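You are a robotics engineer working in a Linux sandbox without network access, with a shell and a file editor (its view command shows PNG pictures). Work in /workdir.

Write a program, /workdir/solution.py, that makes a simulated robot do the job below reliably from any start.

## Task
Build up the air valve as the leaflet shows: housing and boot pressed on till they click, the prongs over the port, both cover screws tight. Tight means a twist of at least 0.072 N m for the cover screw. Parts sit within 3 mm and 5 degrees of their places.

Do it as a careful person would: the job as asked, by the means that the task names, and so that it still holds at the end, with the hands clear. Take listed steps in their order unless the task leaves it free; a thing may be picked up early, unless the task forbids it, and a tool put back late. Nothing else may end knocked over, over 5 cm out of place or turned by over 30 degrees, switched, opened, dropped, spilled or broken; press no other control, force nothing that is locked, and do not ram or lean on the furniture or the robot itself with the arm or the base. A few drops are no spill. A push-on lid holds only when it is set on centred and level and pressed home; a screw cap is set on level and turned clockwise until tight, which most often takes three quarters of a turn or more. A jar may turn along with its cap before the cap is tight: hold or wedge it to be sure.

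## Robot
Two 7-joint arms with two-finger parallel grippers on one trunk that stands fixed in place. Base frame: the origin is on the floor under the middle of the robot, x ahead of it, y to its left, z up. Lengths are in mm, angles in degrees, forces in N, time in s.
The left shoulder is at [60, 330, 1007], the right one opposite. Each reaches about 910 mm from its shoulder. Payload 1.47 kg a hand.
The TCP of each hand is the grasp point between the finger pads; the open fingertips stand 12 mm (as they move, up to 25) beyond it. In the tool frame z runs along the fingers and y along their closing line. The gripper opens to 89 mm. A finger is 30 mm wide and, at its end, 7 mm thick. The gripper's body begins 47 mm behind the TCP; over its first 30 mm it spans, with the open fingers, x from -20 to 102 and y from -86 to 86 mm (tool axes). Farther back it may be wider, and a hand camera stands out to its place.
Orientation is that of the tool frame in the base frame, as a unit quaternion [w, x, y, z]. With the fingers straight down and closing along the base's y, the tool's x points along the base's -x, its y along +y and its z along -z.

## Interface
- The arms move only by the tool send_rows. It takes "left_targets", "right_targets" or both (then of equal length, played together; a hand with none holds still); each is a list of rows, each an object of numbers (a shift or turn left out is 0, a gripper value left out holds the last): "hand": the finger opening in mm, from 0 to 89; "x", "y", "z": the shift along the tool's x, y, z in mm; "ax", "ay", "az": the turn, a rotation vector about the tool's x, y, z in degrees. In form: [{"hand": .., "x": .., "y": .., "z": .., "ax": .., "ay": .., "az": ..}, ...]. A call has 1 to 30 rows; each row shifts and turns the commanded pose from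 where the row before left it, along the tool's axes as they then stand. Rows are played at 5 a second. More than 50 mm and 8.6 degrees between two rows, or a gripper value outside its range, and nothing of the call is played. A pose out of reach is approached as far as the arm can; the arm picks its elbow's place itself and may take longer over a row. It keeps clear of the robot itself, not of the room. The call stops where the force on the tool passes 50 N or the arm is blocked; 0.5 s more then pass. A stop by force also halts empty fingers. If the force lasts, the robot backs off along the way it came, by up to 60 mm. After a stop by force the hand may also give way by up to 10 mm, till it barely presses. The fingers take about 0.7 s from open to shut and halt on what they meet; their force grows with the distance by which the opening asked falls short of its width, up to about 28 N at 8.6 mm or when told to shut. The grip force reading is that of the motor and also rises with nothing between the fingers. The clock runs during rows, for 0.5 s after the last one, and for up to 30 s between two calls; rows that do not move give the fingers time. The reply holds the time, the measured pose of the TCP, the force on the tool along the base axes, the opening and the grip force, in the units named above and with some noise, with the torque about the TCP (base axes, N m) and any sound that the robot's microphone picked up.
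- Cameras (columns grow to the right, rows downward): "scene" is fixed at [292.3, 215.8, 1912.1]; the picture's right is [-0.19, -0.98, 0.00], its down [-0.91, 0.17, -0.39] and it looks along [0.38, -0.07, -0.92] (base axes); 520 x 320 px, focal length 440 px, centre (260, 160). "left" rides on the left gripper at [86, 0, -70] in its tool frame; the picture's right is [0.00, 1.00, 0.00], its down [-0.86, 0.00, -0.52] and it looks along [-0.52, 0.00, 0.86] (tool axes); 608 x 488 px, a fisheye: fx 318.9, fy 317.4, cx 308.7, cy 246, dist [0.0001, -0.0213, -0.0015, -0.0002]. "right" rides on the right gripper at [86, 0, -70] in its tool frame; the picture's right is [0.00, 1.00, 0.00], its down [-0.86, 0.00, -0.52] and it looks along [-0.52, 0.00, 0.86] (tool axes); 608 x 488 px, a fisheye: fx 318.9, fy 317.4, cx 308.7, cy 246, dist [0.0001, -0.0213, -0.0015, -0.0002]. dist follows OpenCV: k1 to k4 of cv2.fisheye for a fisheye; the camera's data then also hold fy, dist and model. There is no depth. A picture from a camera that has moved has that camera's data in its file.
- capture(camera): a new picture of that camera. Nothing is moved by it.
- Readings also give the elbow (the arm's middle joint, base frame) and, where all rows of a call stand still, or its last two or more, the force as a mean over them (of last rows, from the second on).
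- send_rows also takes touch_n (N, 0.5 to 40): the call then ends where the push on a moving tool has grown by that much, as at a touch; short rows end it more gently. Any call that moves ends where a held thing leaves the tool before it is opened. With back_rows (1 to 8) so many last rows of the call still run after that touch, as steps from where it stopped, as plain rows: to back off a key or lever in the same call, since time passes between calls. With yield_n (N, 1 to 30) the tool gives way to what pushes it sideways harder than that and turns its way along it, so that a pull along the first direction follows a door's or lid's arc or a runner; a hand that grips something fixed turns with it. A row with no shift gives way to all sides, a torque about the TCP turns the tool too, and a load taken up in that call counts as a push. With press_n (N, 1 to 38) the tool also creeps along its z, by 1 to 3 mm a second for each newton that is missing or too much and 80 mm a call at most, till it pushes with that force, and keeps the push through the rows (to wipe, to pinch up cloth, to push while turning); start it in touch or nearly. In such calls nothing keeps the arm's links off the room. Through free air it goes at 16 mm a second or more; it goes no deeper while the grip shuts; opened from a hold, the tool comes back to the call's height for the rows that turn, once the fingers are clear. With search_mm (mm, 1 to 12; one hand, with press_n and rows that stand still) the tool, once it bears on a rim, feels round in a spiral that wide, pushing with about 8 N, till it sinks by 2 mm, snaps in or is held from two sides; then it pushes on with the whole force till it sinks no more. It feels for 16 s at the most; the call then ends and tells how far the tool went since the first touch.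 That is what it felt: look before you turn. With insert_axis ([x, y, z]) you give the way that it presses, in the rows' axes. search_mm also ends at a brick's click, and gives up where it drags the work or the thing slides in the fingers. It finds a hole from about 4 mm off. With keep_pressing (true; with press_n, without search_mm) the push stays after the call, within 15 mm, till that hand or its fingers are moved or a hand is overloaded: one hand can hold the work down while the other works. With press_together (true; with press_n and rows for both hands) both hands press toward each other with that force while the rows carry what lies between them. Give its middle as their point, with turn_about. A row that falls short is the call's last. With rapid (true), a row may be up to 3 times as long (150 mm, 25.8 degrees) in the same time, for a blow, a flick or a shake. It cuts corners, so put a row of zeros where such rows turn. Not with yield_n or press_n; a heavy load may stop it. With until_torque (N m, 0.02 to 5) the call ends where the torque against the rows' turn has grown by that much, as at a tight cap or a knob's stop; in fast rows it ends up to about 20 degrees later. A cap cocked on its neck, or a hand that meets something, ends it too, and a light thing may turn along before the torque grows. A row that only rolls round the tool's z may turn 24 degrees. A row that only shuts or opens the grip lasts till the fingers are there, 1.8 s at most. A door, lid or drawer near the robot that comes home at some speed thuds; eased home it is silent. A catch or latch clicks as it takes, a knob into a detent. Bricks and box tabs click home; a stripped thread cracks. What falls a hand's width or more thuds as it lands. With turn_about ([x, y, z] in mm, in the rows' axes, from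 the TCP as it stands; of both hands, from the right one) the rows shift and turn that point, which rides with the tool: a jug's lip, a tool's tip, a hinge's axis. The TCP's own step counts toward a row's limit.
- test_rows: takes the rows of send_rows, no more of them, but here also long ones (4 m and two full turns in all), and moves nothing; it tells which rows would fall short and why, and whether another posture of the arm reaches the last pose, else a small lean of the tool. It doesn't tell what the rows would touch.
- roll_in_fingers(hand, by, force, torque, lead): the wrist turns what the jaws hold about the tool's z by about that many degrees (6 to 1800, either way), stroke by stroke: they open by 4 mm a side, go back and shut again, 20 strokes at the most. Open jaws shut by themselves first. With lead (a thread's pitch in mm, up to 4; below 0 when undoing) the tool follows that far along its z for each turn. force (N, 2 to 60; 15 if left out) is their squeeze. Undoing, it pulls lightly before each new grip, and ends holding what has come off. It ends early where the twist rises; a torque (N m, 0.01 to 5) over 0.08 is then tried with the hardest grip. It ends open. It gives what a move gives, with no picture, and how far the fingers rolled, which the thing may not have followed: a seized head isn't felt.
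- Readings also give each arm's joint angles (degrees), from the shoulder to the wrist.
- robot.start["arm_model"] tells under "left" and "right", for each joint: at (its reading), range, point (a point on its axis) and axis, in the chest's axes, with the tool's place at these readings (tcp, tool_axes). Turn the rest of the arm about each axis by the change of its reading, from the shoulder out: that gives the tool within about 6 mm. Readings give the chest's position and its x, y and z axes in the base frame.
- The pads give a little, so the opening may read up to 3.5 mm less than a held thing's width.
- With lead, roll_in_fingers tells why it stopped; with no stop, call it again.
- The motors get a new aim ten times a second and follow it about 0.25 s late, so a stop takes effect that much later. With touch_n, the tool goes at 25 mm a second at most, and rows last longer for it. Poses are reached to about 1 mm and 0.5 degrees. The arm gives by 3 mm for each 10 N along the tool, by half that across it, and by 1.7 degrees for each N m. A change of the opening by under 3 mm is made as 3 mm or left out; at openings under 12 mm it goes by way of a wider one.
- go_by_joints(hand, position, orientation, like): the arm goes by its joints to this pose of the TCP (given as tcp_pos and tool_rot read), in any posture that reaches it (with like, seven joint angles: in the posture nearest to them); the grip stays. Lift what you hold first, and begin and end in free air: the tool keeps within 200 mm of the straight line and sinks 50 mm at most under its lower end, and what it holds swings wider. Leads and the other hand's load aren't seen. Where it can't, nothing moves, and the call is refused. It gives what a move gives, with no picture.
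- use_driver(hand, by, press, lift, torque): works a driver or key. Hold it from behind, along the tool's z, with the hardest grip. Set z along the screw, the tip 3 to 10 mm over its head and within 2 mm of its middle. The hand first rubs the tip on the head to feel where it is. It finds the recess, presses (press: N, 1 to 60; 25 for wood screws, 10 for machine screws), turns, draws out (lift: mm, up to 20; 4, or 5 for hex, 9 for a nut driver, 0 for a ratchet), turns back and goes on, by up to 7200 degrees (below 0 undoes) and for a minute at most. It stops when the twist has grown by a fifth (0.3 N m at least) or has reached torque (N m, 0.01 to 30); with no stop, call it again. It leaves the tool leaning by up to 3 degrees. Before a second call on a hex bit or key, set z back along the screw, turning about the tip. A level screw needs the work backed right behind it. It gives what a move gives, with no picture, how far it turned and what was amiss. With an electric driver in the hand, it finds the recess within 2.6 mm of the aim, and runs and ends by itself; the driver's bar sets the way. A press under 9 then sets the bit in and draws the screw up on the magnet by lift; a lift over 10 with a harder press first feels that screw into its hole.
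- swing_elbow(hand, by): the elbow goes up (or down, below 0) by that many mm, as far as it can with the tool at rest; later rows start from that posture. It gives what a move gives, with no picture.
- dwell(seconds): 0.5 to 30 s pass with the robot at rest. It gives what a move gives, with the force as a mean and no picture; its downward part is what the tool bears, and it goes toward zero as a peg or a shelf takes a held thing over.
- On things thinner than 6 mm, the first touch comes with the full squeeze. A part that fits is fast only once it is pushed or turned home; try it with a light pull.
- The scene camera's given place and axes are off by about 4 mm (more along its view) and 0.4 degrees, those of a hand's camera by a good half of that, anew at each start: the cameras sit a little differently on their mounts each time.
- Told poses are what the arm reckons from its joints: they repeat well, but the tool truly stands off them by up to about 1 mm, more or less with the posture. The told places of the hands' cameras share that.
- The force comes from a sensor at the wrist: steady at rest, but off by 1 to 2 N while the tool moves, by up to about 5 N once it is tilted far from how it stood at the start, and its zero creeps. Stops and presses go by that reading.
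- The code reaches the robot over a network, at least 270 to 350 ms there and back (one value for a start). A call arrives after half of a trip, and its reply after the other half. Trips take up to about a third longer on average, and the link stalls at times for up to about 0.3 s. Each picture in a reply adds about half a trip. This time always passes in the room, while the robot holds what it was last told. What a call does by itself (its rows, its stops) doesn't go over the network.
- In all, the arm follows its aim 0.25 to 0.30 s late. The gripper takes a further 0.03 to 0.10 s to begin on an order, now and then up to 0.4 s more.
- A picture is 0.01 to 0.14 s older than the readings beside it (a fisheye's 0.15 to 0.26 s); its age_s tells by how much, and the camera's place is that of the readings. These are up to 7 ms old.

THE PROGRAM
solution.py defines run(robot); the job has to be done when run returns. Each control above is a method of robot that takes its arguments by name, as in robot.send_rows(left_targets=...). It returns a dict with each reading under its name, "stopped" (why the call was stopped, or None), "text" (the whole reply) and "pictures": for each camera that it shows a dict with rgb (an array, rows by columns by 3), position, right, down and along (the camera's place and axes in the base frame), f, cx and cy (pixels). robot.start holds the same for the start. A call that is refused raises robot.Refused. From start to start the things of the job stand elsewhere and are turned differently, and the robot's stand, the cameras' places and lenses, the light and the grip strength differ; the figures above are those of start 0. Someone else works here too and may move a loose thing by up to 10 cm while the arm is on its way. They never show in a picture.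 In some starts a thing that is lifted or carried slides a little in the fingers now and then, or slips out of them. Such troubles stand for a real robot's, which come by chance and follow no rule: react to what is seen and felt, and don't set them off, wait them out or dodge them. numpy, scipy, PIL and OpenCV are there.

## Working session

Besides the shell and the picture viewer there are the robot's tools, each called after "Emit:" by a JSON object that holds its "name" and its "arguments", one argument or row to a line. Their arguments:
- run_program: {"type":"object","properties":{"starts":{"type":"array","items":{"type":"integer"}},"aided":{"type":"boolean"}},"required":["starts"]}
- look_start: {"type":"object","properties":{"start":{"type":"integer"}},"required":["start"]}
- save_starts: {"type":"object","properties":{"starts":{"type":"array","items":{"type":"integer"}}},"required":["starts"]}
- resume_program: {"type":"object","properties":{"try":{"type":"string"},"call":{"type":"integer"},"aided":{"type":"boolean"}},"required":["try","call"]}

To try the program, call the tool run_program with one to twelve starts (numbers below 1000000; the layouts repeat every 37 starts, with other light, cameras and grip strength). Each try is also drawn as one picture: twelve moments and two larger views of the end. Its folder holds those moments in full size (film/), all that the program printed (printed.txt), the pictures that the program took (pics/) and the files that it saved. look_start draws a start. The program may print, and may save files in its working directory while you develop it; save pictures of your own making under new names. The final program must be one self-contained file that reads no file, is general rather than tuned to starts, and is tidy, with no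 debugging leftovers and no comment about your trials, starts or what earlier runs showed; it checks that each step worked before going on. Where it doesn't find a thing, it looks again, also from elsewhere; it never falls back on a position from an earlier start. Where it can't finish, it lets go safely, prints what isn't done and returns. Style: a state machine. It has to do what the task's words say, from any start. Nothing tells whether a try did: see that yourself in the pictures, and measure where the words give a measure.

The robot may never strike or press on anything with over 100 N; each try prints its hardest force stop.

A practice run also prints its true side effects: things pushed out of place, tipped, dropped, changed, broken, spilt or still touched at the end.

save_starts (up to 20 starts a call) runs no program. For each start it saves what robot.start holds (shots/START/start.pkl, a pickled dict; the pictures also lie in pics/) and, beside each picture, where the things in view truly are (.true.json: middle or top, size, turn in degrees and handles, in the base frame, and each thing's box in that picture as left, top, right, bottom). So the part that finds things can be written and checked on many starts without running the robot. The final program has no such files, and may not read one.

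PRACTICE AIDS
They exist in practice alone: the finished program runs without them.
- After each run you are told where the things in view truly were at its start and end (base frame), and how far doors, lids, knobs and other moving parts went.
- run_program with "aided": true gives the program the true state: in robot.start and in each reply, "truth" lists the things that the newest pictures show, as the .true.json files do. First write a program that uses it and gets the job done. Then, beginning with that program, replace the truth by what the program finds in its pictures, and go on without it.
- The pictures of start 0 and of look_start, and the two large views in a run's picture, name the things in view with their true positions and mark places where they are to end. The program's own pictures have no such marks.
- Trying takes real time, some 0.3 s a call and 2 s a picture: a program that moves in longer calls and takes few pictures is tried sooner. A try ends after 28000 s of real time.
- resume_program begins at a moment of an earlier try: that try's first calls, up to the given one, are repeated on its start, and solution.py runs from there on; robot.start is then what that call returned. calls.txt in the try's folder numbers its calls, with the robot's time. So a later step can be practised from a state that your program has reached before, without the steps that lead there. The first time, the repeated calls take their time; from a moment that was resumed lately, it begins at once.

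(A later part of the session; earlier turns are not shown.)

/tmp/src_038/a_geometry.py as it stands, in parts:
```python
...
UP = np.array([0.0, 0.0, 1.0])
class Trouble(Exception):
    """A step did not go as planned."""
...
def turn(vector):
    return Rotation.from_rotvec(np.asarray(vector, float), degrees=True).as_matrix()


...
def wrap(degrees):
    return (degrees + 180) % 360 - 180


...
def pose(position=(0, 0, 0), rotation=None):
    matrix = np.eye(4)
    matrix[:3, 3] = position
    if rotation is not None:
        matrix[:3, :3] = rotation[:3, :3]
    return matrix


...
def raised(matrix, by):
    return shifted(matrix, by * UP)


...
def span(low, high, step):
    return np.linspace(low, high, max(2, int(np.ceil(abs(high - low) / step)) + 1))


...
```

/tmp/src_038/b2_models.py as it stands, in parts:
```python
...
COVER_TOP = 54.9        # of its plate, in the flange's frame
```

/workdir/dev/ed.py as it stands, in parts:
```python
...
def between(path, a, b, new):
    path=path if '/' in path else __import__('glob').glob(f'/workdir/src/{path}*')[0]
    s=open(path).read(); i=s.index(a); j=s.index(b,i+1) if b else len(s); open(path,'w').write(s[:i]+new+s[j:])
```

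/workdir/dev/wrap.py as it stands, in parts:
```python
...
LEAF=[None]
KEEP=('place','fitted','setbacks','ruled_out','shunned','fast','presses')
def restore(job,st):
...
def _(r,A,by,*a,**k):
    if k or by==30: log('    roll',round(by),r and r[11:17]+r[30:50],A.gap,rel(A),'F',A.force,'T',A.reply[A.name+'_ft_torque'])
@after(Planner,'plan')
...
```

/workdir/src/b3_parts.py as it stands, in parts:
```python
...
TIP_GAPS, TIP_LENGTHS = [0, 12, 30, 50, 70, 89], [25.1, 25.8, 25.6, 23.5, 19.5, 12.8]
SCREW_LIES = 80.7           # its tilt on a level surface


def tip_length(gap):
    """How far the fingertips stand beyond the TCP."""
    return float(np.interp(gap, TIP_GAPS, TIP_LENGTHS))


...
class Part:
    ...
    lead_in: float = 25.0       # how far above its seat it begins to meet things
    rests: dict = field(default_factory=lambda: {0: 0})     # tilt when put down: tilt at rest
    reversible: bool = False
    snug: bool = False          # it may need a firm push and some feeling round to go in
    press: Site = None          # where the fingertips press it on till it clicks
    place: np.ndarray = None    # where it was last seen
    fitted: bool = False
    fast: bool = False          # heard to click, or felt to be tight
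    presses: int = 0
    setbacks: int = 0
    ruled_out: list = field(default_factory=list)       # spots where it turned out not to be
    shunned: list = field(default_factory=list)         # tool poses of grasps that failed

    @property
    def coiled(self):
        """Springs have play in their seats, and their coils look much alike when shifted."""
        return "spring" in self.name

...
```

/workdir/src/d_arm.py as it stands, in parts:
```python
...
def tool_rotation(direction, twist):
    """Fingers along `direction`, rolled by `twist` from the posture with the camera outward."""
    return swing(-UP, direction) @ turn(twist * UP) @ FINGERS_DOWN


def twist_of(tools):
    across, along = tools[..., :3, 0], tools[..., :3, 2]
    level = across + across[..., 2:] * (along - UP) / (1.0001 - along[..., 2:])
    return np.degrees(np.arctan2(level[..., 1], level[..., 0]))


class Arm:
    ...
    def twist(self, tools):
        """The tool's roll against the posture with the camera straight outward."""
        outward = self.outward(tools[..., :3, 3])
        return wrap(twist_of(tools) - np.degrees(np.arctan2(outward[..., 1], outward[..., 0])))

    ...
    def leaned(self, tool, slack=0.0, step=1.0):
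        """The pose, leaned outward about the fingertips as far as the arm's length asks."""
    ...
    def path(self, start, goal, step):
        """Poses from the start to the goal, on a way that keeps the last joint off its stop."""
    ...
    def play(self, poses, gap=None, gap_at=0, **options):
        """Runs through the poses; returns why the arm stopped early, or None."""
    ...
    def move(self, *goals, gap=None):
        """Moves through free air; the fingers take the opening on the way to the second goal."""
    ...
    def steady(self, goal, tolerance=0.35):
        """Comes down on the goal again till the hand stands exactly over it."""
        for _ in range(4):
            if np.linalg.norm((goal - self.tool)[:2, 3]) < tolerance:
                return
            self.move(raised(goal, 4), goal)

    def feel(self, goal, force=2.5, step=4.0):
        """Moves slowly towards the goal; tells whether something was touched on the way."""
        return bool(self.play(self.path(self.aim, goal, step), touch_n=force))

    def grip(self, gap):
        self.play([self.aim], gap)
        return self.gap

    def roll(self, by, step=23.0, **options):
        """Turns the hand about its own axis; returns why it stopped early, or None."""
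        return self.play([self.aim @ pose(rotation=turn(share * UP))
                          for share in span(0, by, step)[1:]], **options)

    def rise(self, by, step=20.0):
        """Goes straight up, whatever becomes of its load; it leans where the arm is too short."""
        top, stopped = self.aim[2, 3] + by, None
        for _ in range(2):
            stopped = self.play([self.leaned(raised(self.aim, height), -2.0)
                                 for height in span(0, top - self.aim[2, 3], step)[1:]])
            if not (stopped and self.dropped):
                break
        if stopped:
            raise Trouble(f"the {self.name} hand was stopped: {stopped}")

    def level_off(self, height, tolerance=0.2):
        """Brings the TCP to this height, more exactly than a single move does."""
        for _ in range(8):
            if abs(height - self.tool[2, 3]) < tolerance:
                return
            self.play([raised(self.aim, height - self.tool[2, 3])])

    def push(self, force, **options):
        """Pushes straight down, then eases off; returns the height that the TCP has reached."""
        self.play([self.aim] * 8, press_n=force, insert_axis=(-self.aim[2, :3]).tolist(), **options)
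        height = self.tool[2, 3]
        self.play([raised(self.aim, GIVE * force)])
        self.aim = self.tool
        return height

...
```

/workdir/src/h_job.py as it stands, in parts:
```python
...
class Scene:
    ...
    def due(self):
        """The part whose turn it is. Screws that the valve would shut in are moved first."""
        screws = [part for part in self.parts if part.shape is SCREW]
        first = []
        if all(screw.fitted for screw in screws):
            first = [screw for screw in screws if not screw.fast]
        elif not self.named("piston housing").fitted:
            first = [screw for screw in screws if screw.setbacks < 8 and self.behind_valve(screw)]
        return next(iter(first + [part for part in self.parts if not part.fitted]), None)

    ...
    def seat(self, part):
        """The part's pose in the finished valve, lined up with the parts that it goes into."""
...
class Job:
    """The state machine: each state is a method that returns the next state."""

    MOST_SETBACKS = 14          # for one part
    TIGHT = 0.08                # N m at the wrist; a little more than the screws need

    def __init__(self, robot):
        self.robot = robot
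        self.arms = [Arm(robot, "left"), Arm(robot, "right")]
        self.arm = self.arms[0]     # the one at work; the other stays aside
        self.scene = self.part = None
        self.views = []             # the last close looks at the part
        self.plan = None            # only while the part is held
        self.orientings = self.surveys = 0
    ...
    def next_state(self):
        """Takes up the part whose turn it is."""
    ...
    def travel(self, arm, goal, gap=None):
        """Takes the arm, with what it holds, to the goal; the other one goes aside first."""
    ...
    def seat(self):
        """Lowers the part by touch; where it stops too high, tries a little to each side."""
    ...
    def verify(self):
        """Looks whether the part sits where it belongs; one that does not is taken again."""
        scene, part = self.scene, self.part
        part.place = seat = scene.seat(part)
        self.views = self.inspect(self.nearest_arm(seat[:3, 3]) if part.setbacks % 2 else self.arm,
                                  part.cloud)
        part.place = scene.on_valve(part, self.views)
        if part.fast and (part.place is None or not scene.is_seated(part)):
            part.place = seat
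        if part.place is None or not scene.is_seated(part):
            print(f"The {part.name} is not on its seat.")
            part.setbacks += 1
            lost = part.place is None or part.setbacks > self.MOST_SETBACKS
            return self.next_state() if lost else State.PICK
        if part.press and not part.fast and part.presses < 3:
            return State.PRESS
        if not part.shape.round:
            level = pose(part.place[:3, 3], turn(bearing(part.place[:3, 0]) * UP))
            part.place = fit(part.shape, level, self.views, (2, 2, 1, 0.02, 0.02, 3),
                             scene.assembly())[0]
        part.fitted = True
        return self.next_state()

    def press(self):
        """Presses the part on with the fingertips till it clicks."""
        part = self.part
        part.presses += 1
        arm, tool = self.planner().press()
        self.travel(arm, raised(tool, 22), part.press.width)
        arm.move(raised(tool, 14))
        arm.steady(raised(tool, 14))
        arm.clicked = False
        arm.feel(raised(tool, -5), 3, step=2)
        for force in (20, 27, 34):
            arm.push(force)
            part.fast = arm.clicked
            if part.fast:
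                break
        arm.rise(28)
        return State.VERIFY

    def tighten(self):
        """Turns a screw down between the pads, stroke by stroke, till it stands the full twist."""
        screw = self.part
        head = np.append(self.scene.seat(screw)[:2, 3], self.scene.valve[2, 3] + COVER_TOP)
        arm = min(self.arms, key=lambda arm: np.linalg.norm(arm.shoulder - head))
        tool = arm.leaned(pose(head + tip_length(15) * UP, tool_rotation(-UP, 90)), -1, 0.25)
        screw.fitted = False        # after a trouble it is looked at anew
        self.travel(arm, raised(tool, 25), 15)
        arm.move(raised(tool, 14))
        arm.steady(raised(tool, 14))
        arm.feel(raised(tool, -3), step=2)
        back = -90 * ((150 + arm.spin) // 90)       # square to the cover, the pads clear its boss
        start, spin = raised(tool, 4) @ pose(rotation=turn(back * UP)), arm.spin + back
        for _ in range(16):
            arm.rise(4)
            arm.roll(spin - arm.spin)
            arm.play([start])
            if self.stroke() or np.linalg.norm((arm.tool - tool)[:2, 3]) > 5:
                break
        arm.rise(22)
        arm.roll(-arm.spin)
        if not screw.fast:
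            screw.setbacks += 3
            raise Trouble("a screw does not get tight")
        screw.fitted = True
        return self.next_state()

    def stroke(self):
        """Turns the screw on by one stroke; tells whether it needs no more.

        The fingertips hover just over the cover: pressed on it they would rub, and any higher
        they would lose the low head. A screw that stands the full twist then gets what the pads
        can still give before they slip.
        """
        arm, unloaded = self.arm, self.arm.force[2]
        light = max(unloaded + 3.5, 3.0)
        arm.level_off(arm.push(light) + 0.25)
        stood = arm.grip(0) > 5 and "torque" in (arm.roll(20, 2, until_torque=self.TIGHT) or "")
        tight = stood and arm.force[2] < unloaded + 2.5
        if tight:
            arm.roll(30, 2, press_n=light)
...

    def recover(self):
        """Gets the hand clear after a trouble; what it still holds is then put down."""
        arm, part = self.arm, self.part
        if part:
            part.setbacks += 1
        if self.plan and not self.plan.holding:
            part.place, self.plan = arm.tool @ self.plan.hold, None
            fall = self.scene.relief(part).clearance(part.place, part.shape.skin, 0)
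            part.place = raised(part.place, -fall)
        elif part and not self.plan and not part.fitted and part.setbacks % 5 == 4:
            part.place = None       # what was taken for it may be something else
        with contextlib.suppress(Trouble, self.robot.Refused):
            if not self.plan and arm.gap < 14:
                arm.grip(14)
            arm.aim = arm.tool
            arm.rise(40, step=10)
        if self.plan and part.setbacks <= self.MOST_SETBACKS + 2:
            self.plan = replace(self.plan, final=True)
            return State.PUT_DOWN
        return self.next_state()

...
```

```bash
cd /workdir; cut -c1-190 runs/042_start64/log.txt
```

```text
#0 TIGHTEN cover screw call 615 t 1245 j [-25  38  52]
   feel 1 tool-goal [1.1 0.9 3.4] F [0.1 0.8 1.9] gap 14.8
   pressed 4.8 d [-1.  -0.3 -3.6] z 930.9 F [0.2 0.3 4.8] gap 14.4 t 1270
   grip 8.8 [ 0.2 -0.4 -0.3] F [-2.1  1.2  1.3] t 1281
    roll 20 None 8.8 [ 0.  -0.5 -0.3] F [-3.5  2.4  1. ] T [-0.07, 0.12, 0.02]
    roll 252 None 8.8 [ 0.7  0.2 -0.2] F [0.9 2.3 1.1] T [-0.05, 0.08, 0.02]
     YAW after stroke [(-168.0, 904.0), (76.0, 905.0)]
   pressed 4.8 d [-0.5 -0.5 -3.7] z 930.8 F [-0.1  0.6  5.2] gap 13.6 t 1297
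   grip 8.8 [-0.3 -0.1  0.9] F [-1.5  0.9  1.2] t 1308
    roll 20 None 8.8 [-0.3 -0.1  0.8] F [-3.2  1.7  2.2] T [-0.07, 0.11, 0.03]
    roll 248 None 8.8 [0.4 0.4 0. ] F [-0.2  0.4  1. ] T [-0.06, 0.05, 0.02]
     YAW after stroke [(-72.0, 904.0), (76.0, 905.0)]
   pressed 3.7 d [ 0.1  0.4 -3.6] z 930.9 F [0.7 0.5 3.8] gap 13.6 t 1325
   grip 8.8 [-0.7 -0.1 -0.4] F [-2.6  1.6  1.4] t 1336
    roll 20 None 8.8 [-0.5 -0.1 -0.4] F [-2.5  1.5  1.9] T [-0.05, 0.15, 0.03]
    roll 247 None 8.8 [-1.1 -0.4 -0.5] F [-2.8  0.7  1.7] T [-0.11, 0.18, 0.03]
     YAW after stroke [(22.0, 903.0), (76.0, 905.0)]
   pressed 4.4 d [ 0.4 -0.6 -3.7] z 930.8 F [0.8 0.2 4.7] gap 13.6 t 1351
   grip 8.8 [-0.9  0.2 -0.3] F [-2.2  1.1  1. ] t 1362
    roll 20 None 8.8 [-0.8  0.3 -0.5] F [-3.4 -0.1  1. ] T [-0.07, 0.15, 0.02]
    roll 246 row 3 the torque grew by t 8.8 [-1.   0.5 -0.4] F [0.  0.  0.9] T [-0.12, 0.09, 0.01]
     YAW after stroke [(-19.0, 903.0), (76.0, 905.0)]
   pressed 4.4 d [ 0.3  0.1 -3.6] z 930.9 F [0.5 0.2 4.7] gap 13.6 t 1374
   grip 8.8 [-0.9  0.  -0.3] F [-1.8  0.5  1. ] t 1385
    roll 20 None 8.8 [-0.7  0.  -0.4] F [-3.7  1.9  1.7] T [-0.05, 0.13, 0.01]
    roll 245 None 8.8 [-0.9 -0.2 -0.4] F [-2.7  1.2  0.7] T [-0.07, 0.1, 0.02]
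     YAW after stroke [(79.0, 903.0), (76.0, 905.0)]
   pressed 4.2 d [-0.3 -0.  -3.8] z 930.7 F [0.1 0.6 4.1] gap 14.0 t 1403
   grip 8.8 [-0.2  0.1 -0.2] F [0.2 0.3 0.9] t 1414
    roll 20 None 8.8 [ 0.  -0.1 -0.3] F [-1.9  1.9  1. ] T [-0.04, 0.13, 0.01]
    roll 244 row 3 the torque grew by t 8.8 [ 0.   0.1 -0.2] F [0.4 0.5 1.3] T [-0.1, 0.06, 0.02]
     YAW after stroke [(25.0, 902.0), (76.0, 905.0)]
   pressed 4.4 d [-0.2  0.1 -4. ] z 930.5 F [0.3 0.3 4.9] gap 14.0 t 1426
   grip 9.2 [-0.2  0.  -0.1] F [-0.4  0.4  0.9] t 1437
    roll 20 None 9.2 [-0.1  0.  -0.1] F [1.2 0.  1. ] T [-0.05, 0.06, 0.03]
    roll 244 None 8.8 [-0.3 -0.5  0.4] F [-1.9  1.4  1. ] T [-0.04, 0.1, 0.01]
     YAW after stroke [(121.0, 902.0), (76.0, 905.0)]
   pressed 4.5 d [ 0.3  0.4 -3.5] z 931.0 F [0.1 0.8 4.6] gap 13.6 t 1453
   grip 8.8 [-0.7  0.  -0.3] F [-2.2  1.6  1.9] t 1464
    roll 20 None 8.8 [-0.4 -0.1 -0.2] F [-3.6  1.4  2.2] T [-0.04, 0.11, 0.03]
    roll 243 None 8.8 [-0.8 -0.4 -0.4] F [-2.3 -1.   0.8] T [-0.13, 0.18, 0.02]
     YAW after stroke [(-146.0, 901.0), (76.0, 905.0)]
   pressed 4.6 d [-0.1  0.1 -3.5] z 931.0 F [0.5 0.7 4.5] gap 13.6 t 1479
   grip 8.8 [0.1 0.  0. ] F [-0.7  0.6  0.9] t 1490
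    roll 20 None 8.8 [ 0.3 -0.1  0.1] F [-2.8  1.5  2. ] T [-0.09, 0.15, 0.03]
    roll 243 None 8.8 [ 0.  -0.5 -0.2] F [-2.5  1.4  1.4] T [-0.09, 0.16, 0.03]
     YAW after stroke [(-53.0, 901.0), (76.0, 905.0)]
   pressed 4.6 d [ 0.1  0.4 -3.7] z 930.8 F [0.8 0.2 3.9] gap 13.6 t 1506
   grip 8.8 [-0.2  0.   0.8] F [-0.7  0.6  1. ] t 1516
    roll 20 None 8.8 [0.1 0.  0.8] F [0.5 0.1 1. ] T [-0.07, 0.04, 0.0]
    roll 244 None 8.8 [ 1.  -0.2  0.7] F [ 3.1 -2.6  0.9] T [-0.14, -0.05, 0.06]
     YAW after stroke [(72.0, 900.0), (76.0, 905.0)]
   pressed 4.5 d [-0.3  0.6 -3.7] z 930.8 F [0.6 0.5 4.7] gap 13.6 t 1533
   grip 8.8 [0.1 0.  0. ] F [1.3 0.4 1.3] t 1543
    roll 20 None 8.8 [ 0.3  0.2 -0.1] F [0.4 0.5 0.8] T [-0.11, 0.08, 0.06]
    roll 243 None 8.8 [ 0.5 -0.4 -0.1] F [0.9 0.6 0.8] T [-0.12, 0.05, 0.01]
     YAW after stroke [(68.0, 900.0), (76.0, 905.0)]
   pressed 4.7 d [-0.3  0.1 -3.6] z 930.9 F [0.8 0.7 4.5] gap 13.6 t 1560
   grip 8.8 [ 0.3  0.  -0.2] F [0.  0.3 0.9] t 1570
    roll 20 row 3 the torque grew by t 8.8 [ 0.2 -0.1 -0.2] F [ 1.3 -0.3  0.8] T [-0.05, 0.07, -0.01]
   pressed 4.7 d [-0.2 -0.2 -0.1] z 930.6 F [ 2.  -0.3  4.4] gap 8.8 t 1576
    roll 30 None 8.8 [ 0.  -0.3 -0.3] F [ 2.  -0.3  4.4] T [-0.07, 0.07, 0.07]
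     YAW after stroke [(67.0, 900.0), (76.0, 905.0)]
   pressed 4 d [ 0.1 -0.  -3.3] z 930.8 F [1.1 0.2 4. ] gap 13.6 t 1584
   grip 0.0 [0.3 0.  2.5] F [ 0.3 -0.3  3.8] t 1594
  EXP 0.09
     [853] send_rows: stopped in row 9 (left hand): the held thing left the tool; the commanded pose is now the measured one
    roll 20 row 9 the held thing left  0.0 [-0.4  0.7  2.6] F [0.3 0.1 2.5] T [-0.04, 0.07, 0.02]
     YAW test [(67.0, 900.0), (76.0, 905.0)]
   pressed 4 d [-0.2  0.1 -0.1] z 933.3 F [-1.3  1.1  4. ] gap 0.0 t 1602
    roll 30 None 0.0 [-0.6  0.8  2.5] F [-1.3  1.1  4. ] T [-0.04, 0.1, 0.02]
     YAW slip [(67.0, 900.0), (76.0, 905.0)]
   pressed 4 d [-0.1 -0.3 -6.3] z 930.8 F [0.2 0.5 4.5] gap 14.0 t 1608
   grip 8.8 [0.6 0.5 0. ] F [2.4 0.4 0.7] t 1619
  EXP 0.11
    roll 20 None 8.8 [ 0.6  0.8 -0.1] F [0.8 0.6 0.6] T [-0.11, 0.08, 0.06]
     YAW test [(66.0, 900.0), (76.0, 905.0)]
   pressed 4 d [ 0.4 -0.  -1.8] z 930.5 F [0.9 0.8 5.4] gap 8.8 t 1627
    roll 30 None 8.8 [ 0.5  0.2 -0.3] F [0.9 0.8 5.4] T [-0.05, 0.09, 0.04]
     YAW slip [(65.0, 900.0), (76.0, 905.0)]
   pressed 4 d [ 0.1  0.2 -3.2] z 930.8 F [0.4 0.6 3.7] gap 14.0 t 1635
   grip 8.8 [ 0.2  0.2 -0.2] F [1.9 0.4 2.8] t 1637
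     [881] send_rows: left hand out of reach, approached as far as the arm can: row 27 (row 27: joint 7 at its end (1 is at the shoulder); short by 0.0 mm and 1.0 degrees)
   pressed 4 d [-0.9  0.2 -0.1] z 930.7 F [ 1.4 -0.7  1.9] gap 8.8 t 1644
    roll -60 None 8.8 [-0.9  0.2 -0.1] F [ 1.4 -0.7  1.9] T [-0.14, 0.11, 0.0]
     YAW undone [(68.0, 900.0), (76.0, 905.0)]
     [886] send_rows: left hand out of reach, approached as far as the arm can: row 3 (row 3: joint 7 at its end (1 is at the shoulder); short by 1.0 mm and 7.0 degrees)
   pressed 4 d [-0.3  0.9 -3.7] z 930.6 F [1.1 0.1 4.1] gap 13.6 t 1653
   grip 8.8 [-0.4 -0.7  0. ] F [ 0.6 -1.2  3.4] t 1655
    roll 60 row 2 the torque grew by t 8.8 [-0.3 -0.7  0. ] F [-0.1 -0.5  1.9] T [-0.06, 0.06, -0.04]
     YAW redo [(68.0, 900.0), (76.0, 905.0)]
    roll 60 row 2 the torque grew by t 8.8 [-0.3 -0.7  0. ] F [0.6 0.  0.9] T [-0.05, 0.04, -0.06]
     YAW redo [(68.0, 900.0), (76.0, 905.0)]
    roll 60 row 2 the torque grew by t 8.8 [-0.4 -0.7  0. ] F [0.5 0.2 0.9] T [0.0, 0.11, -0.03]
     YAW redo [(68.0, 900.0), (76.0, 905.0)]
    roll 60 row 2 the torque grew by t 8.8 [-0.4 -0.7  0. ] F [0.3 0.7 1.5] T [-0.07, 0.12, -0.02]
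     YAW redo [(68.0, 900.0), (76.0, 905.0)]
   pressed 4 d [ 0.2  1.1 -0.2] z 930.4 F [2.4 1.5 3.2] gap 8.8 t 1665
    roll 30 None 8.8 [-0.2  0.4 -0.2] F [2.4 1.5 3.2] T [-0.06, 0.06, 0.07]
     YAW slip [(68.0, 900.0), (76.0, 905.0)]
#1 TIGHTEN cover screw call 902 t 1671 j [ 42  70 -82]
   feel 1 tool-goal [0.4 0.9 2.8] F [-1.2  0.   0.8] gap 14.8
   pressed 3.5 d [ 0.1 -1.  -4. ] z 930.5 F [-1.  -0.5  4. ] gap 14.4 t 1691
   grip 8.8 [-0.1  0.7 -0.2] F [-1.4  1.4 -0.1] t 1702
    roll 20 None 8.8 [-0.1  1.5  0. ] F [ 0.6  2.4 -0.2] T [0.05, -0.22, -0.03]
    roll 275 None 8.8 [ 0.6 -0.3 -0.2] F [ 1.2  0.6 -0.4] T [0.03, -0.18, -0.02]
     YAW after stroke [(68.0, 900.0), (142.0, 904.0)]
   pressed 3.8 d [-0.1 -0.7 -4.3] z 930.2 F [-1.7 -1.1  4.1] gap 13.6 t 1718
   grip 8.8 [-0.4  0.4  0.1] F [-1.3 -1.3 -0.2] t 1729
    roll 20 None 8.8 [-0.5  1.1  0. ] F [-1.  -0.3 -0.1] T [0.03, -0.21, -0.02]
    roll 276 None 8.8 [ 0.4 -0.5 -0.1] F [ 2.  -2.1 -0.1] T [-0.07, -0.25, -0.03]
     YAW after stroke [(68.0, 900.0), (-155.0, 904.0)]
   pressed 3.6 d [ 0.1 -0.4 -1.2] z 933.3 F [-1.7 -1.5  3.2] gap 13.6 t 1746
   grip 8.8 [-0.4  0.4 -0.4] F [-1.8 -1.   1. ] t 1756
    roll 20 None 8.8 [-0.3  0.9 -0.4] F [-1.   0.2 -0.2] T [0.01, -0.18, -0.03]
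    roll 277 None 8.8 [ 0.1 -0.8 -0.9] F [ 0.3 -3.  -0.1] T [-0.02, -0.12, -0.03]
     YAW after stroke [(68.0, 900.0), (-92.0, 903.0)]
   pressed 3.2 d [-0.1 -0.2 -3.9] z 930.3 F [-1.5 -1.2  2.9] gap 13.2 t 1773
   grip 9.2 [ 0.   0.2 -0.1] F [-1.1 -0.8  2.8] t 1777
    roll 20 row 6  the torque grew by  9.2 [-0.2  0.3 -0.1] F [0.2 0.  1.2] T [0.06, -0.16, -0.05]
   pressed 3.2 d [ 0.5  0.5 -0.2] z 930.0 F [1.3 0.9 3.6] gap 9.2 t 1783
    roll 30 None 9.2 [ 0.3  0.8 -0.3] F [1.3 0.9 3.6] T [0.06, -0.15, 0.01]
     YAW after stroke [(68.0, 900.0), (-131.0, 903.0)]
   pressed 4 d [-0.6 -0.4 -3.3] z 930.3 F [-1.3 -2.1  4.3] gap 13.6 t 1790
   grip 8.8 [ 0.   0.3 -0.1] F [-0.7 -1.9  0.2] t 1801
  EXP 0.09
    roll 20 None 8.8 [-0.1  0.7 -0.1] F [-1.3 -0.1 -0.3] T [0.03, -0.18, 0.0]
     YAW test [(68.0, 900.0), (-153.0, 903.0)]
   pressed 4 d [ 0.4  0.9 -1.8] z 930.0 F [-0.3  1.   3.8] gap 8.8 t 1809
    roll 30 None 8.8 [ 0.4  1.1 -0.3] F [-0.3  1.   3.8] T [0.15, -0.09, 0.05]
     YAW slip [(68.0, 900.0), (179.0, 903.0)]
   pressed 4 d [ 0.4 -0.3 -0.1] z 930.2 F [-2.  -1.6  3.9] gap 13.6 t 1816
   grip 8.8 [0.1 0.4 0.1] F [-1.1 -1.3  3. ] t 1818
  EXP 0.11
    roll 20 row 10: the torque grew by 8.8 [-0.1  0.7  0.1] F [-0.7 -0.3  1.2] T [-0.01, -0.18, 0.04]
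     YAW test [(68.0, 900.0), (159.0, 903.0)]
   pressed 4 d [0.2 0.5 0. ] z 930.3 F [-1.5 -1.2  4.2] gap 8.8 t 1828
    roll 30 None 8.8 [0.1 1.2 0.1] F [-1.5 -1.2  4.2] T [0.13, -0.1, 0.07]
     YAW slip [(68.0, 900.0), (129.0, 903.0)]
   pressed 4 d [ 0.4 -0.3 -0.7] z 930.4 F [-1.  -1.5  3.5] gap 13.6 t 1835
   grip 9.2 [-0.1  0.5 -0.1] F [-0.9 -0.8  3.1] t 1838
     [1006] send_rows: right hand out of reach, approached as far as the arm can: row 13 (row 13: joint 7 at its end (1 is at the shoulder); short by 0.0 mm and 0.0 degrees)
   pressed 4 d [-0.4  0.  -0.3] z 930.2 F [5.1 1.5 3.4] gap 9.2 t 1841
    roll -60 None 9.2 [-0.4  0.  -0.2] F [5.1 1.5 3.4] T [0.03, -0.16, 0.0]
     YAW undone [(68.0, 900.0), (155.0, 903.0)]
     [1011] send_rows: right hand out of reach, approached as far as the arm can: row 3 (row 3: joint 7 at its end (1 is at the shoulder); short by 1.0 mm and 8.0 degrees)
   pressed 4 d [-0.6 -0.2 -3.4] z 930.0 F [-1.1  0.   4. ] gap 14.0 t 1850
   grip 9.2 [ 0.2 -0.3  0. ] F [ 0.  -1.   0.1] t 1861
    roll 60 row 8  the torque grew by  9.2 [0.  0.7 0.1] F [-0.1 -0.1  0.2] T [0.08, -0.11, -0.02]
     YAW redo [(68.0, 900.0), (116.0, 903.0)]
    roll 60 row 2  the torque grew by  9.2 [0.  0.7 0.1] F [-0.5  0.3 -0.2] T [-0.01, -0.13, -0.03]
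     YAW redo [(68.0, 900.0), (116.0, 903.0)]
    roll 60 row 15: the torque grew by 9.2 [0.1 1.1 0.1] F [-0.7 -0.4 -0.4] T [0.05, -0.14, -0.04]
     YAW redo [(68.0, 900.0), (102.0, 903.0)]
    roll 60 row 3  the torque grew by  9.2 [0.1 1.1 0.1] F [-1.  -0.1  0.1] T [0.05, -0.12, -0.04]
     YAW redo [(68.0, 900.0), (102.0, 903.0)]
   pressed 4 d [ 0.   1.  -0.1] z 930.0 F [2.3 1.6 3.3] gap 9.2 t 1886
    roll 30 None 9.2 [0.1 2.1 0. ] F [2.3 1.6 3.3] T [0.05, -0.09, 0.04]
     YAW slip [(68.0, 900.0), (71.0, 903.0)]
#2 LOCATE plunger call 1036 t 1891 j [ 7 70 82]
END t 1891.2 calls 1036
```

```bash
cd /workdir; for d in runs/02[2-7]*; do echo == $d; grep -v "^ *\[.*changed by as much" $d/log.txt | cut -c1-260 | head -40; done
```

```text
== runs/022_start35
spin {} turned 120.0 tq [-0.08 -0.03 -0.02] grasp 0.2 14.7 False
spin {} turned -1.0 tq [-0.1  -0.03 -0.02] grasp 0.1 14.7 False
59.90216528246083
    yaw 118.0 [602.0, 76.0, 900.0]
spin {'until_torque': 0.02} turned -29.9 tq [-0.09 -0.03 -0.02] grasp 0.0 14.7 False
spin {'until_torque': 0.03} turned -30.1 tq [-0.09 -0.03 -0.03] grasp 0.0 14.7 False
      [491] send_rows: stopped in row 2 (left hand): the torque grew by the amount asked; the commanded pose is now the measured one
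spin {'until_torque': 0.03} turned 1.0 tq [-0.09  0.   -0.05] grasp 28.0 8.7 True
    yaw 117.0 [602.0, 77.0, 900.0]
      [496] send_rows: stopped in row 3 (left hand): the torque grew by the amount asked; the commanded pose is now the measured one
spin {'until_torque': 0.04} turned 1.9 tq [-0.13 -0.02 -0.03] grasp 28.5 8.7 True
    yaw 116.0 [602.0, 77.0, 900.0]
      [501] send_rows: stopped in row 2 (left hand): the torque grew by the amount asked; the commanded pose is now the measured one
spin {'until_torque': 0.05} turned 0.9 tq [-0.13 -0.04 -0.05] grasp 27.7 8.7 True
    yaw 115.0 [602.0, 77.0, 900.0]
      [506] send_rows: stopped in row 3 (left hand): the torque grew by the amount asked; the commanded pose is now the measured one
spin {'until_torque': 0.06} turned 4.1 tq [-0.16 -0.03 -0.04] grasp 28.4 8.7 True
    yaw 111.0 [602.0, 77.0, 900.0]
      [511] send_rows: stopped in row 4 (left hand): the torque grew by the amount asked; the commanded pose is now the measured one
spin {'until_torque': 0.07} turned 5.5 tq [-0.09 -0.02 -0.05] grasp 27.7 8.7 True
    yaw 106.0 [602.0, 77.0, 900.0]
      [516] send_rows: stopped in row 3 (left hand): the torque grew by the amount asked; the commanded pose is now the measured one
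spin {'until_torque': 0.08} turned 2.0 tq [-0.12 -0.04 -0.05] grasp 27.9 8.7 True
    yaw 105.0 [602.0, 76.0, 900.0]
      [521] send_rows: stopped in row 3 (left hand): the torque grew by the amount asked; the commanded pose is now the measured one
spin {'until_torque': 0.09} turned 1.2 tq [-0.15 -0.03 -0.05] grasp 27.8 8.7 True
    yaw 104.0 [602.0, 76.0, 900.0]
      [526] send_rows: stopped in row 3 (left hand): the torque grew by the amount asked; the commanded pose is now the measured one
spin {'until_torque': 0.1} turned 1.6 tq [-0.14 -0.06 -0.03] grasp 27.8 8.7 True
    yaw 103.0 [602.0, 76.0, 900.0]
spin {'until_torque': 0.12} turned 20.1 tq [-0.11 -0.04  0.04] grasp 28.3 8.7 False
    yaw 97.0 [602.0, 77.0, 900.0]
spin {'until_torque': 0.15} turned 20.0 tq [-0.13 -0.03  0.02] grasp 28.2 8.7 False
    yaw 97.0 [602.0, 77.0, 900.0]
[{'name': 'cover screw', 'centre': [602.0, 77.0, 900.0], 'size': [9.0, 9.0, 18.0], 'yaw': 97.0, 'tilt': 0, 'foot_top_z': [891.0, 909.0]}, {'name': 'cover screw', 'centre': [709.0, 106.0, 743.0], 'size': [9.0, 9.0, 18.0], 'yaw': 0.0, 'tilt': 80, 'foot_top_z': [
== runs/023_start1
(19.7, 23.1, 0.0)
== runs/023_start2
(20.5, 19.5, 0.0)
== runs/023_start6
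(20.1, 20.4, 0.0)
== runs/023_start7
(19.3, 22.1, 0.0)
== runs/023_start8
(23.1, 22.4, 0.0)
== runs/023_start9
(20.1, 22.7, 0.0)
== runs/024_start35
      [477] roll_in_fingers: fingers rolled: 1.0 | strokes: 2 | stopped: the twist at the wrist rose to the torque asked for
rolled {'by': 720, 'lead': 0.7, 'torque': 0.078} [-0.4  -0.08 31.19] -14.931948133663388 [-0.3  0.3 -0.8] [-0.08 -0.02 -0.03] 14.7 904.1 ['stopped', 'text', 'time_s', 'chest position', 'chest axes', 'fingers rolled', 'strokes', 'truth', 'pictures']
   screws [(array([-0.4 , -0.18,  0.69]), 0, 98.0), (array([ 106.6 ,   28.82, -156.31]), 80, 0.0)] [(array([-7.08, -1.6 , 62.59]), -90.0)]
   screws [(array([-0.4 , -0.18,  0.69]), 0, 98.0), (array([ 106.6 ,   28.82, -156.31]), 80, 0.0)] [(array([-7.08, -1.6 , 62.59]), -90.0)]
screw [-0.46 -0.23 -7.19] 0.43519007567835016
False 33.1
== runs/025_start35
      [477] roll_in_fingers: fingers rolled: 1.0 | strokes: 2 | stopped: the twist at the wrist rose to the torque asked for
rolled {'by': 720, 'lead': 0.7, 'torque': 0.078} [-0.4  -0.08 31.19] -14.931948133663388 [-0.3  0.3 -0.8] [-0.08 -0.02 -0.03] 14.7 904.1 ['stopped', 'text', 'time_s', 'chest position', 'chest axes', 'fingers rolled', 'strokes', 'truth', 'pictures']
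   screws [(array([-0.4 , -0.18,  0.69]), 0, 98.0), (array([ 106.6 ,   28.82, -156.31]), 80, 0.0)] [(array([-7.08, -1.6 , 62.59]), -90.0)]
   screws [(array([-0.4 , -0.18,  0.69]), 0, 98.0), (array([ 106.6 ,   28.82, -156.31]), 80, 0.0)] [(array([-7.08, -1.6 , 62.59]), -90.0)]
screw [ 0.06  0.14 -8.12] 0.4336083126301781
False 33.1
MARK lifted call 499 t 944.4
refused 0
[22.6, -10.7, -1.4, 118.2, 0.2, 42.5, -0.8] [ 0.2 -0.7 -0.2]
[33.2, -10.9, -14.0, 132.6, -15.7, -2.1, 12.2] [ 0.6 -0.4 -0.1]
refused 90
[116.4, -81.5, -77.5, 122.5, 4.4, 30.4, -78.6]
== runs/026_start35
[22.6, -10.6, -1.4, 118.0, 0.2, 42.6, -0.9] [ 0.  -0.5  0. ]
[33.7, -11.1, -14.1, 132.8, -14.0, -2.0, 10.7] [-0.2 -0.5 -0.1]
[116.5, -82.0, -77.5, 122.5, 3.5, 30.1, -78.2]
driver [-152.14   -1.68   22.24] [1.   0.01 0.  ] 0.3470647221316212 [{'name': 'cross screwdriver', 'centre': [602.0, 79.0, 1041.0], 'size': [204.0, 34.0, 31.0], 'yaw': 32.0, 'tilt': 90, 'foot_top_z': [939.0, 1144.0], 'handles': [[601.0, 79.0, 1098.0]]}]
MARK driver call 510 t 971.0
70 [140.9, -78.7, -85.7, 120.0, 1.7, -11.1, -79.5] [ 0.29 -0.1   0.31]
50 [150.2, -70.5, -88.8, 124.6, 6.8, -44.0, -75.7] [ 0.21 -0.14  0.33]
== runs/027_start35
[152.0, -86.3, -86.9, 80.6, 0.4, 55.3, -85.5] [ 0.04 -0.23  0.21]
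    yaw 98.0 [602.0, 77.0, 900.0] [602.0, 76.0, 1015.0] 77.0 90 [913.0, 1117.0]
True [-0.69  0.3  -4.01]
    yaw 98.0 [602.0, 77.0, 900.0] [602.0, 76.0, 1007.0] 80.0 90 [905.0, 1109.0]
      [524] send_rows: stopped in row 4 (right hand): the torque grew by the amount asked; the commanded pose is now the measured one
0.06 True bearing 105.3 [-0.8   1.44 -4.03] [ 1.  -0.7 -0.4] [0.19 0.11 0.17] [0.11 0.06 0.16]
    yaw 98.0 [602.0, 77.0, 900.0] [602.0, 76.0, 1007.0] 65.0 91 [905.0, 1109.0]
      [528] send_rows: stopped in row 5 (right hand): the torque grew by the amount asked; the commanded pose is now the measured one
0.09 True bearing 98.9 [-0.71  2.12 -3.97] [ 0.9 -0.5 -0.5] [0.13 0.18 0.19] [0.13 0.08 0.17]
    yaw 98.0 [602.0, 77.0, 900.0] [601.0, 76.0, 1007.0] 57.0 90 [905.0, 1109.0]
      [532] send_rows: stopped in row 5 (right hand): the torque grew by the amount asked; the commanded pose is now the measured one
0.12 True bearing 93.3 [-0.69  3.17 -3.76] [ 1.7 -0.5 -0.4] [0.18 0.17 0.15] [0.21 0.01 0.25]
    yaw 98.0 [602.0, 77.0, 900.0] [601.0, 76.0, 1007.0] 76.0 91 [905.0, 1109.0]
0.15 False bearing 78.2 [-0.22  4.44 -3.95] [ 1.3 -1.8  8. ] [0.24 0.11 0.25] [0.38 0.02 0.34]
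    yaw 98.0 [603.0, 77.0, 900.0] [600.0, 76.0, 1007.0] 80.0 91 [905.0, 1109.0]
      [540] send_rows: stopped in row 5 (right hand): the torque grew by the amount asked; the commanded pose is now the measured one
0.15 True bearing 72.7 [-0.08  4.65 -4.2 ] [ 2.6 -0.9 -1.7] [0.4  0.02 0.31] [ 0.3  -0.11  0.36]
    yaw 98.0 [603.0, 77.0, 900.0] [600.0, 76.0, 1007.0] 91.0 91 [905.0, 1109.0]
0.18 False bearing 57.6 [ 0.61  5.16 -4.04] [ 1.8 -1.5  7.1] [ 0.33 -0.02  0.34] [ 0.51 -0.22  0.38]
    yaw 98.0 [603.0, 77.0, 900.0] [599.0, 75.0, 1007.0] 101.0 91 [904.0, 1109.0]
      [548] send_rows: stopped in row 3 (right hand): the torque grew by the amount asked; the commanded pose is now the measured one
0.18 True bearing 55.9 [ 1.21  5.27 -3.94] [ 2.8 -0.8 -1.3] [ 0.44 -0.2   0.41] [ 0.27 -0.21  0.36]
    yaw 98.0 [603.0, 77.0, 900.0] [599.0, 75.0, 1007.0] 104.0 91 [905.0, 1109.0]
      [552] send_rows: stopped in row 3 (right hand): the torque grew by the amount asked; the commanded pose is now the measured one
0.21 True bearing 55.1 [ 2.14  5.89 -3.95] [ 3.3 -1.2 -0.9] [ 0.26 -0.11  0.38] [ 0.31 -0.18  0.43]
    yaw 98.0 [603.0, 77.0, 900.0] [599.0, 75.0, 1007.0] 100.0 91 [905.0, 1109.0]
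      [556] send_rows: stopped in row 3 (right hand): the torque grew by the amount asked; the commanded pose is now the measured one
0.24 True bearing 52.7 [ 3.48  6.41 -3.81] [ 3.6 -1.9 -2.2] [ 0.18 -0.02  0.45] [ 0.34 -0.21  0.5 ]
    yaw 98.0 [603.0, 77.0, 900.0] [599.0, 75.0, 1007.0] 98.0 91 [904.0, 1110.0]
      [560] send_rows: stopped in row 7 (right hand): the torque grew by the amount asked; the commanded pose is now the measured one
0.27 True bearing 45.6 [ 4.74  5.98 -3.9 ] [ 5.4 -1.5 -1.4] [ 0.16 -0.08  0.54] [ 0.29 -0.3   0.47]
    yaw 98.0 [603.0, 77.0, 900.0] [600.0, 73.0, 1007.0] 111.0 91 [904.0, 1110.0]
MARK driven call 563 t 1038.6
```

```bash
cd /workdir; for r in 040_start64 041_start64 042_start64; do echo $r; stat -c '%y %n' runs/$r/{solution.py,log.txt,calls.txt,film.png} | cut -c12-19,36-; ls -l --time-style=full-iso runs/$r/pics | awk 'NR==2||NR==10||NR==30{print $7,$9}END{print $7,$9}'; done; stat -c '%w %n' runs/04[012]_start64 runs/04[012]_start64/log.txt
```

```text
040_start64
21:54:48 runs/040_start64/solution.py
22:38:48 runs/040_start64/log.txt
00:00:00 runs/040_start64/calls.txt
00:00:00 runs/040_start64/film.png
00:00:00.000000000 672_right.json
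00:00:00.000000000 862_left.json
00:00:00.000000000 882_right.png
041_start64
22:42:15 runs/041_start64/solution.py
23:10:07 runs/041_start64/log.txt
00:00:00 runs/041_start64/calls.txt
00:00:00 runs/041_start64/film.png
00:00:00.000000000 673_right.json
00:00:00.000000000 673_right.png
042_start64
23:18:52 runs/042_start64/solution.py
00:08:48 runs/042_start64/log.txt
00:00:00 runs/042_start64/calls.txt
00:00:00 runs/042_start64/film.png
00:00:00.000000000 1000_scene.json
00:00:00.000000000 1048_scene.json
00:00:00.000000000 699_scene.json
00:00:00.000000000 982_scene.png
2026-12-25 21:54:48.990019547 +0000 runs/040_start64
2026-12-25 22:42:15.870019547 +0000 runs/041_start64
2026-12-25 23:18:52.846019547 +0000 runs/042_start64
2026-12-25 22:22:08.212381289 +0000 runs/040_start64/log.txt
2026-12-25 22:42:18.162330312 +0000 runs/041_start64/log.txt
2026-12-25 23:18:55.869707352 +0000 runs/042_start64/log.txt
```

```bash
cd /workdir; cat > /tmp/e1.py <<'E'
import sys; sys.path.insert(0,'dev'); from ed import *
between('h_job','    def tighten(self):','    def recover(self):','''    def tighten(self):
        """Turns a screw down between the pads, stroke by stroke, till it stands the full twist.

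        The fingertips hover just over the cover: on it they would rub, and any higher they
        would lose the low head. They come down across the cover's ear, clear of its boss.
        """
        screw = self.part
        head = np.append(self.scene.seat(screw)[:2, 3], self.scene.valve[2, 3] + COVER_TOP)
        arm = min(self.arms, key=lambda arm: np.linalg.norm(arm.shoulder - head))
        tool = arm.leaned(pose(head + tip_length(15) * UP, tool_rotation(-UP, 90)), -1, 0.25)
        screw.fitted = False        # after a trouble it is looked at anew
        screw.attempts += 1
        self.travel(arm, raised(tool, 25), 15)
        arm.move(raised(tool, 14))
        arm.steady(raised(tool, 14))
        unloaded, turned_by, proofs = arm.force[2], 0.0, 0
        arm.feel(raised(tool, -3), step=2)
        tool[2, 3] = arm.push(4)
        for _ in range(22):
            hover = np.interp(turned_by / THREAD, [0.5, 0.8], [1.6, 0.4])
            arm.roll_back(raised(tool, hover), 4.5)
            arm.level_off(tool[2, 3] + hover, 0.1 + hover / 3)
            spin, held = arm.spin, arm.grip(0) > 5
            free = arm.tool[2, 3] > tool[2, 3] and arm.force[2] < unloaded + 2
            if not held:
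                turned_by = max(turned_by, 0.8 * THREAD)
            elif turned_by > 0.7 * THREAD and self.stands_twist() and free:
                proofs += 1
                arm.roll(45, 3)     # all that the pads can give before they slip
            else:
                arm.roll(155 - arm.spin, until_torque=0.2)
            turned_by += arm.spin - spin
            arm.grip(13)
            if proofs == 2 or turned_by > 1.6 * THREAD:
                break
        arm.rise(22)
        arm.roll(-arm.spin)
        if not proofs:
            raise Trouble("a screw does not get tight")
        screw.fitted = screw.fast = True
        return self.next_state()

    def stands_twist(self):
        return "torque" in (self.arm.roll(20, 2, until_torque=TIGHT) or "")

''')
sub('h_job','''    TIGHT = 0.08                # N m at the wrist; a little more than the screws need
''','')
sub('b3_parts','''SCREW_LIES = 80.7           # its tilt on a level surface
''','''SCREW_LIES = 80.7           # its tilt on a level surface
THREAD = 2200.0             # about so many degrees take it down to its seat
TIGHT = 0.075               # N m at the wrist; a little more than it needs
''')
sub('b3_parts','    presses: int = 0\n','    attempts: int = 0           # to make it fast\n')
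sub('h_job','part.presses < 3','part.attempts < 3')
sub('h_job','part.presses += 1','part.attempts += 1')
sub('h_job','first = [screw for screw in screws if not screw.fast]','first = [screw for screw in screws if not screw.fast and screw.attempts < 3]')
sub('d_arm','    def rise(self','''    def roll_back(self, goal, lift):
        """Lifts the hand, rolls it against the clock to the goal's bearing, and sets it there."""
        by, up = (twist_of(goal) - twist_of(self.aim) + 20) % 360 - 20, raised(self.aim, lift)
        rolls = [up @ pose(rotation=turn(-share * UP)) for share in span(0, by, 23)]
        if stopped := self.play([*rolls, raised(goal, lift), goal]):
            raise Trouble(f"the {self.name} hand was stopped: {stopped}")

    def rise(self''')
sub('/workdir/dev/wrap.py',"'presses'","'attempts'")
sub('/workdir/dev/wrap.py',"if k or by==30:","if k or by==45:")
E
python3 /tmp/e1.py; cat src/a_geometry.py | sed -n 1,108p
```

```text
"""Builds up the air valve shown on the leaflet.

Every part is found by fitting its outline to pictures of the hand cameras. Grasps are planned
against a height map of the bench. A state machine takes each part through find, pick, fit and
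verify, and goes back to looking whenever a check fails.

Lengths are in mm and angles in degrees; poses are 4 x 4 matrices in the base frame.
"""
import contextlib
import copy
import functools
import itertools
from dataclasses import dataclass, field, replace
from enum import Enum, auto

import cv2
import numpy as np
from scipy import fft, ndimage
from scipy.spatial.transform import Rotation

# ------------------------------------------------------------------------------------ geometry

UP = np.array([0.0, 0.0, 1.0])


class Trouble(Exception):
    """A step did not go as planned."""


def unit(v):
    v = np.asarray(v, float)
    return v / (np.linalg.norm(v, axis=-1, keepdims=True) + 1e-12)


def turn(vector):
    return Rotation.from_rotvec(np.asarray(vector, float), degrees=True).as_matrix()


def turn_of(matrix):
    return Rotation.from_matrix(matrix[:3, :3]).as_rotvec(degrees=True)


def swing(a, b):
    """The shortest rotation that takes direction a to direction b."""
    axis = np.cross(a, b)
    if np.linalg.norm(axis) < 1e-9:
        axis = np.cross(a, [0.6, 0.8, 0.0])
    return turn(unit(axis) * angle(a, b))


def angle(a, b):
    return float(np.degrees(np.arccos(np.clip(unit(a) @ unit(b), -1, 1))))


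def wrap(degrees):
    return (degrees + 180) % 360 - 180


def heading(degrees):
    return np.array([np.cos(np.radians(degrees)), np.sin(np.radians(degrees)), 0.0])


def bearing(v):
    return float(np.degrees(np.arctan2(v[1], v[0])))


def pose(position=(0, 0, 0), rotation=None):
    matrix = np.eye(4)
    matrix[:3, 3] = position
    if rotation is not None:
        matrix[:3, :3] = rotation[:3, :3]
    return matrix


def inverse(matrix):
    return pose(-matrix[:3, :3].T @ matrix[:3, 3], matrix[:3, :3].T)


def apply(matrix, points):
    return np.asarray(points, float) @ matrix[:3, :3].T + matrix[:3, 3]


def shifted(matrix, by):
    return pose(matrix[:3, 3] + by, matrix)


def raised(matrix, by):
    return shifted(matrix, by * UP)


def turned(matrix, vector, about):
    """The pose after a rotation about a point of the base frame."""
    rotation = turn(vector)
    return pose(about + rotation @ (matrix[:3, 3] - about), rotation @ matrix[:3, :3])


def tilt_of(matrix):
    return angle(matrix[:3, 2], UP)


def span(low, high, step):
    return np.linspace(low, high, max(2, int(np.ceil(abs(high - low) / step)) + 1))


def lattice(*axes):
    return np.stack(np.meshgrid(*axes, indexing="ij"), -1).reshape(-1, len(axes))
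```

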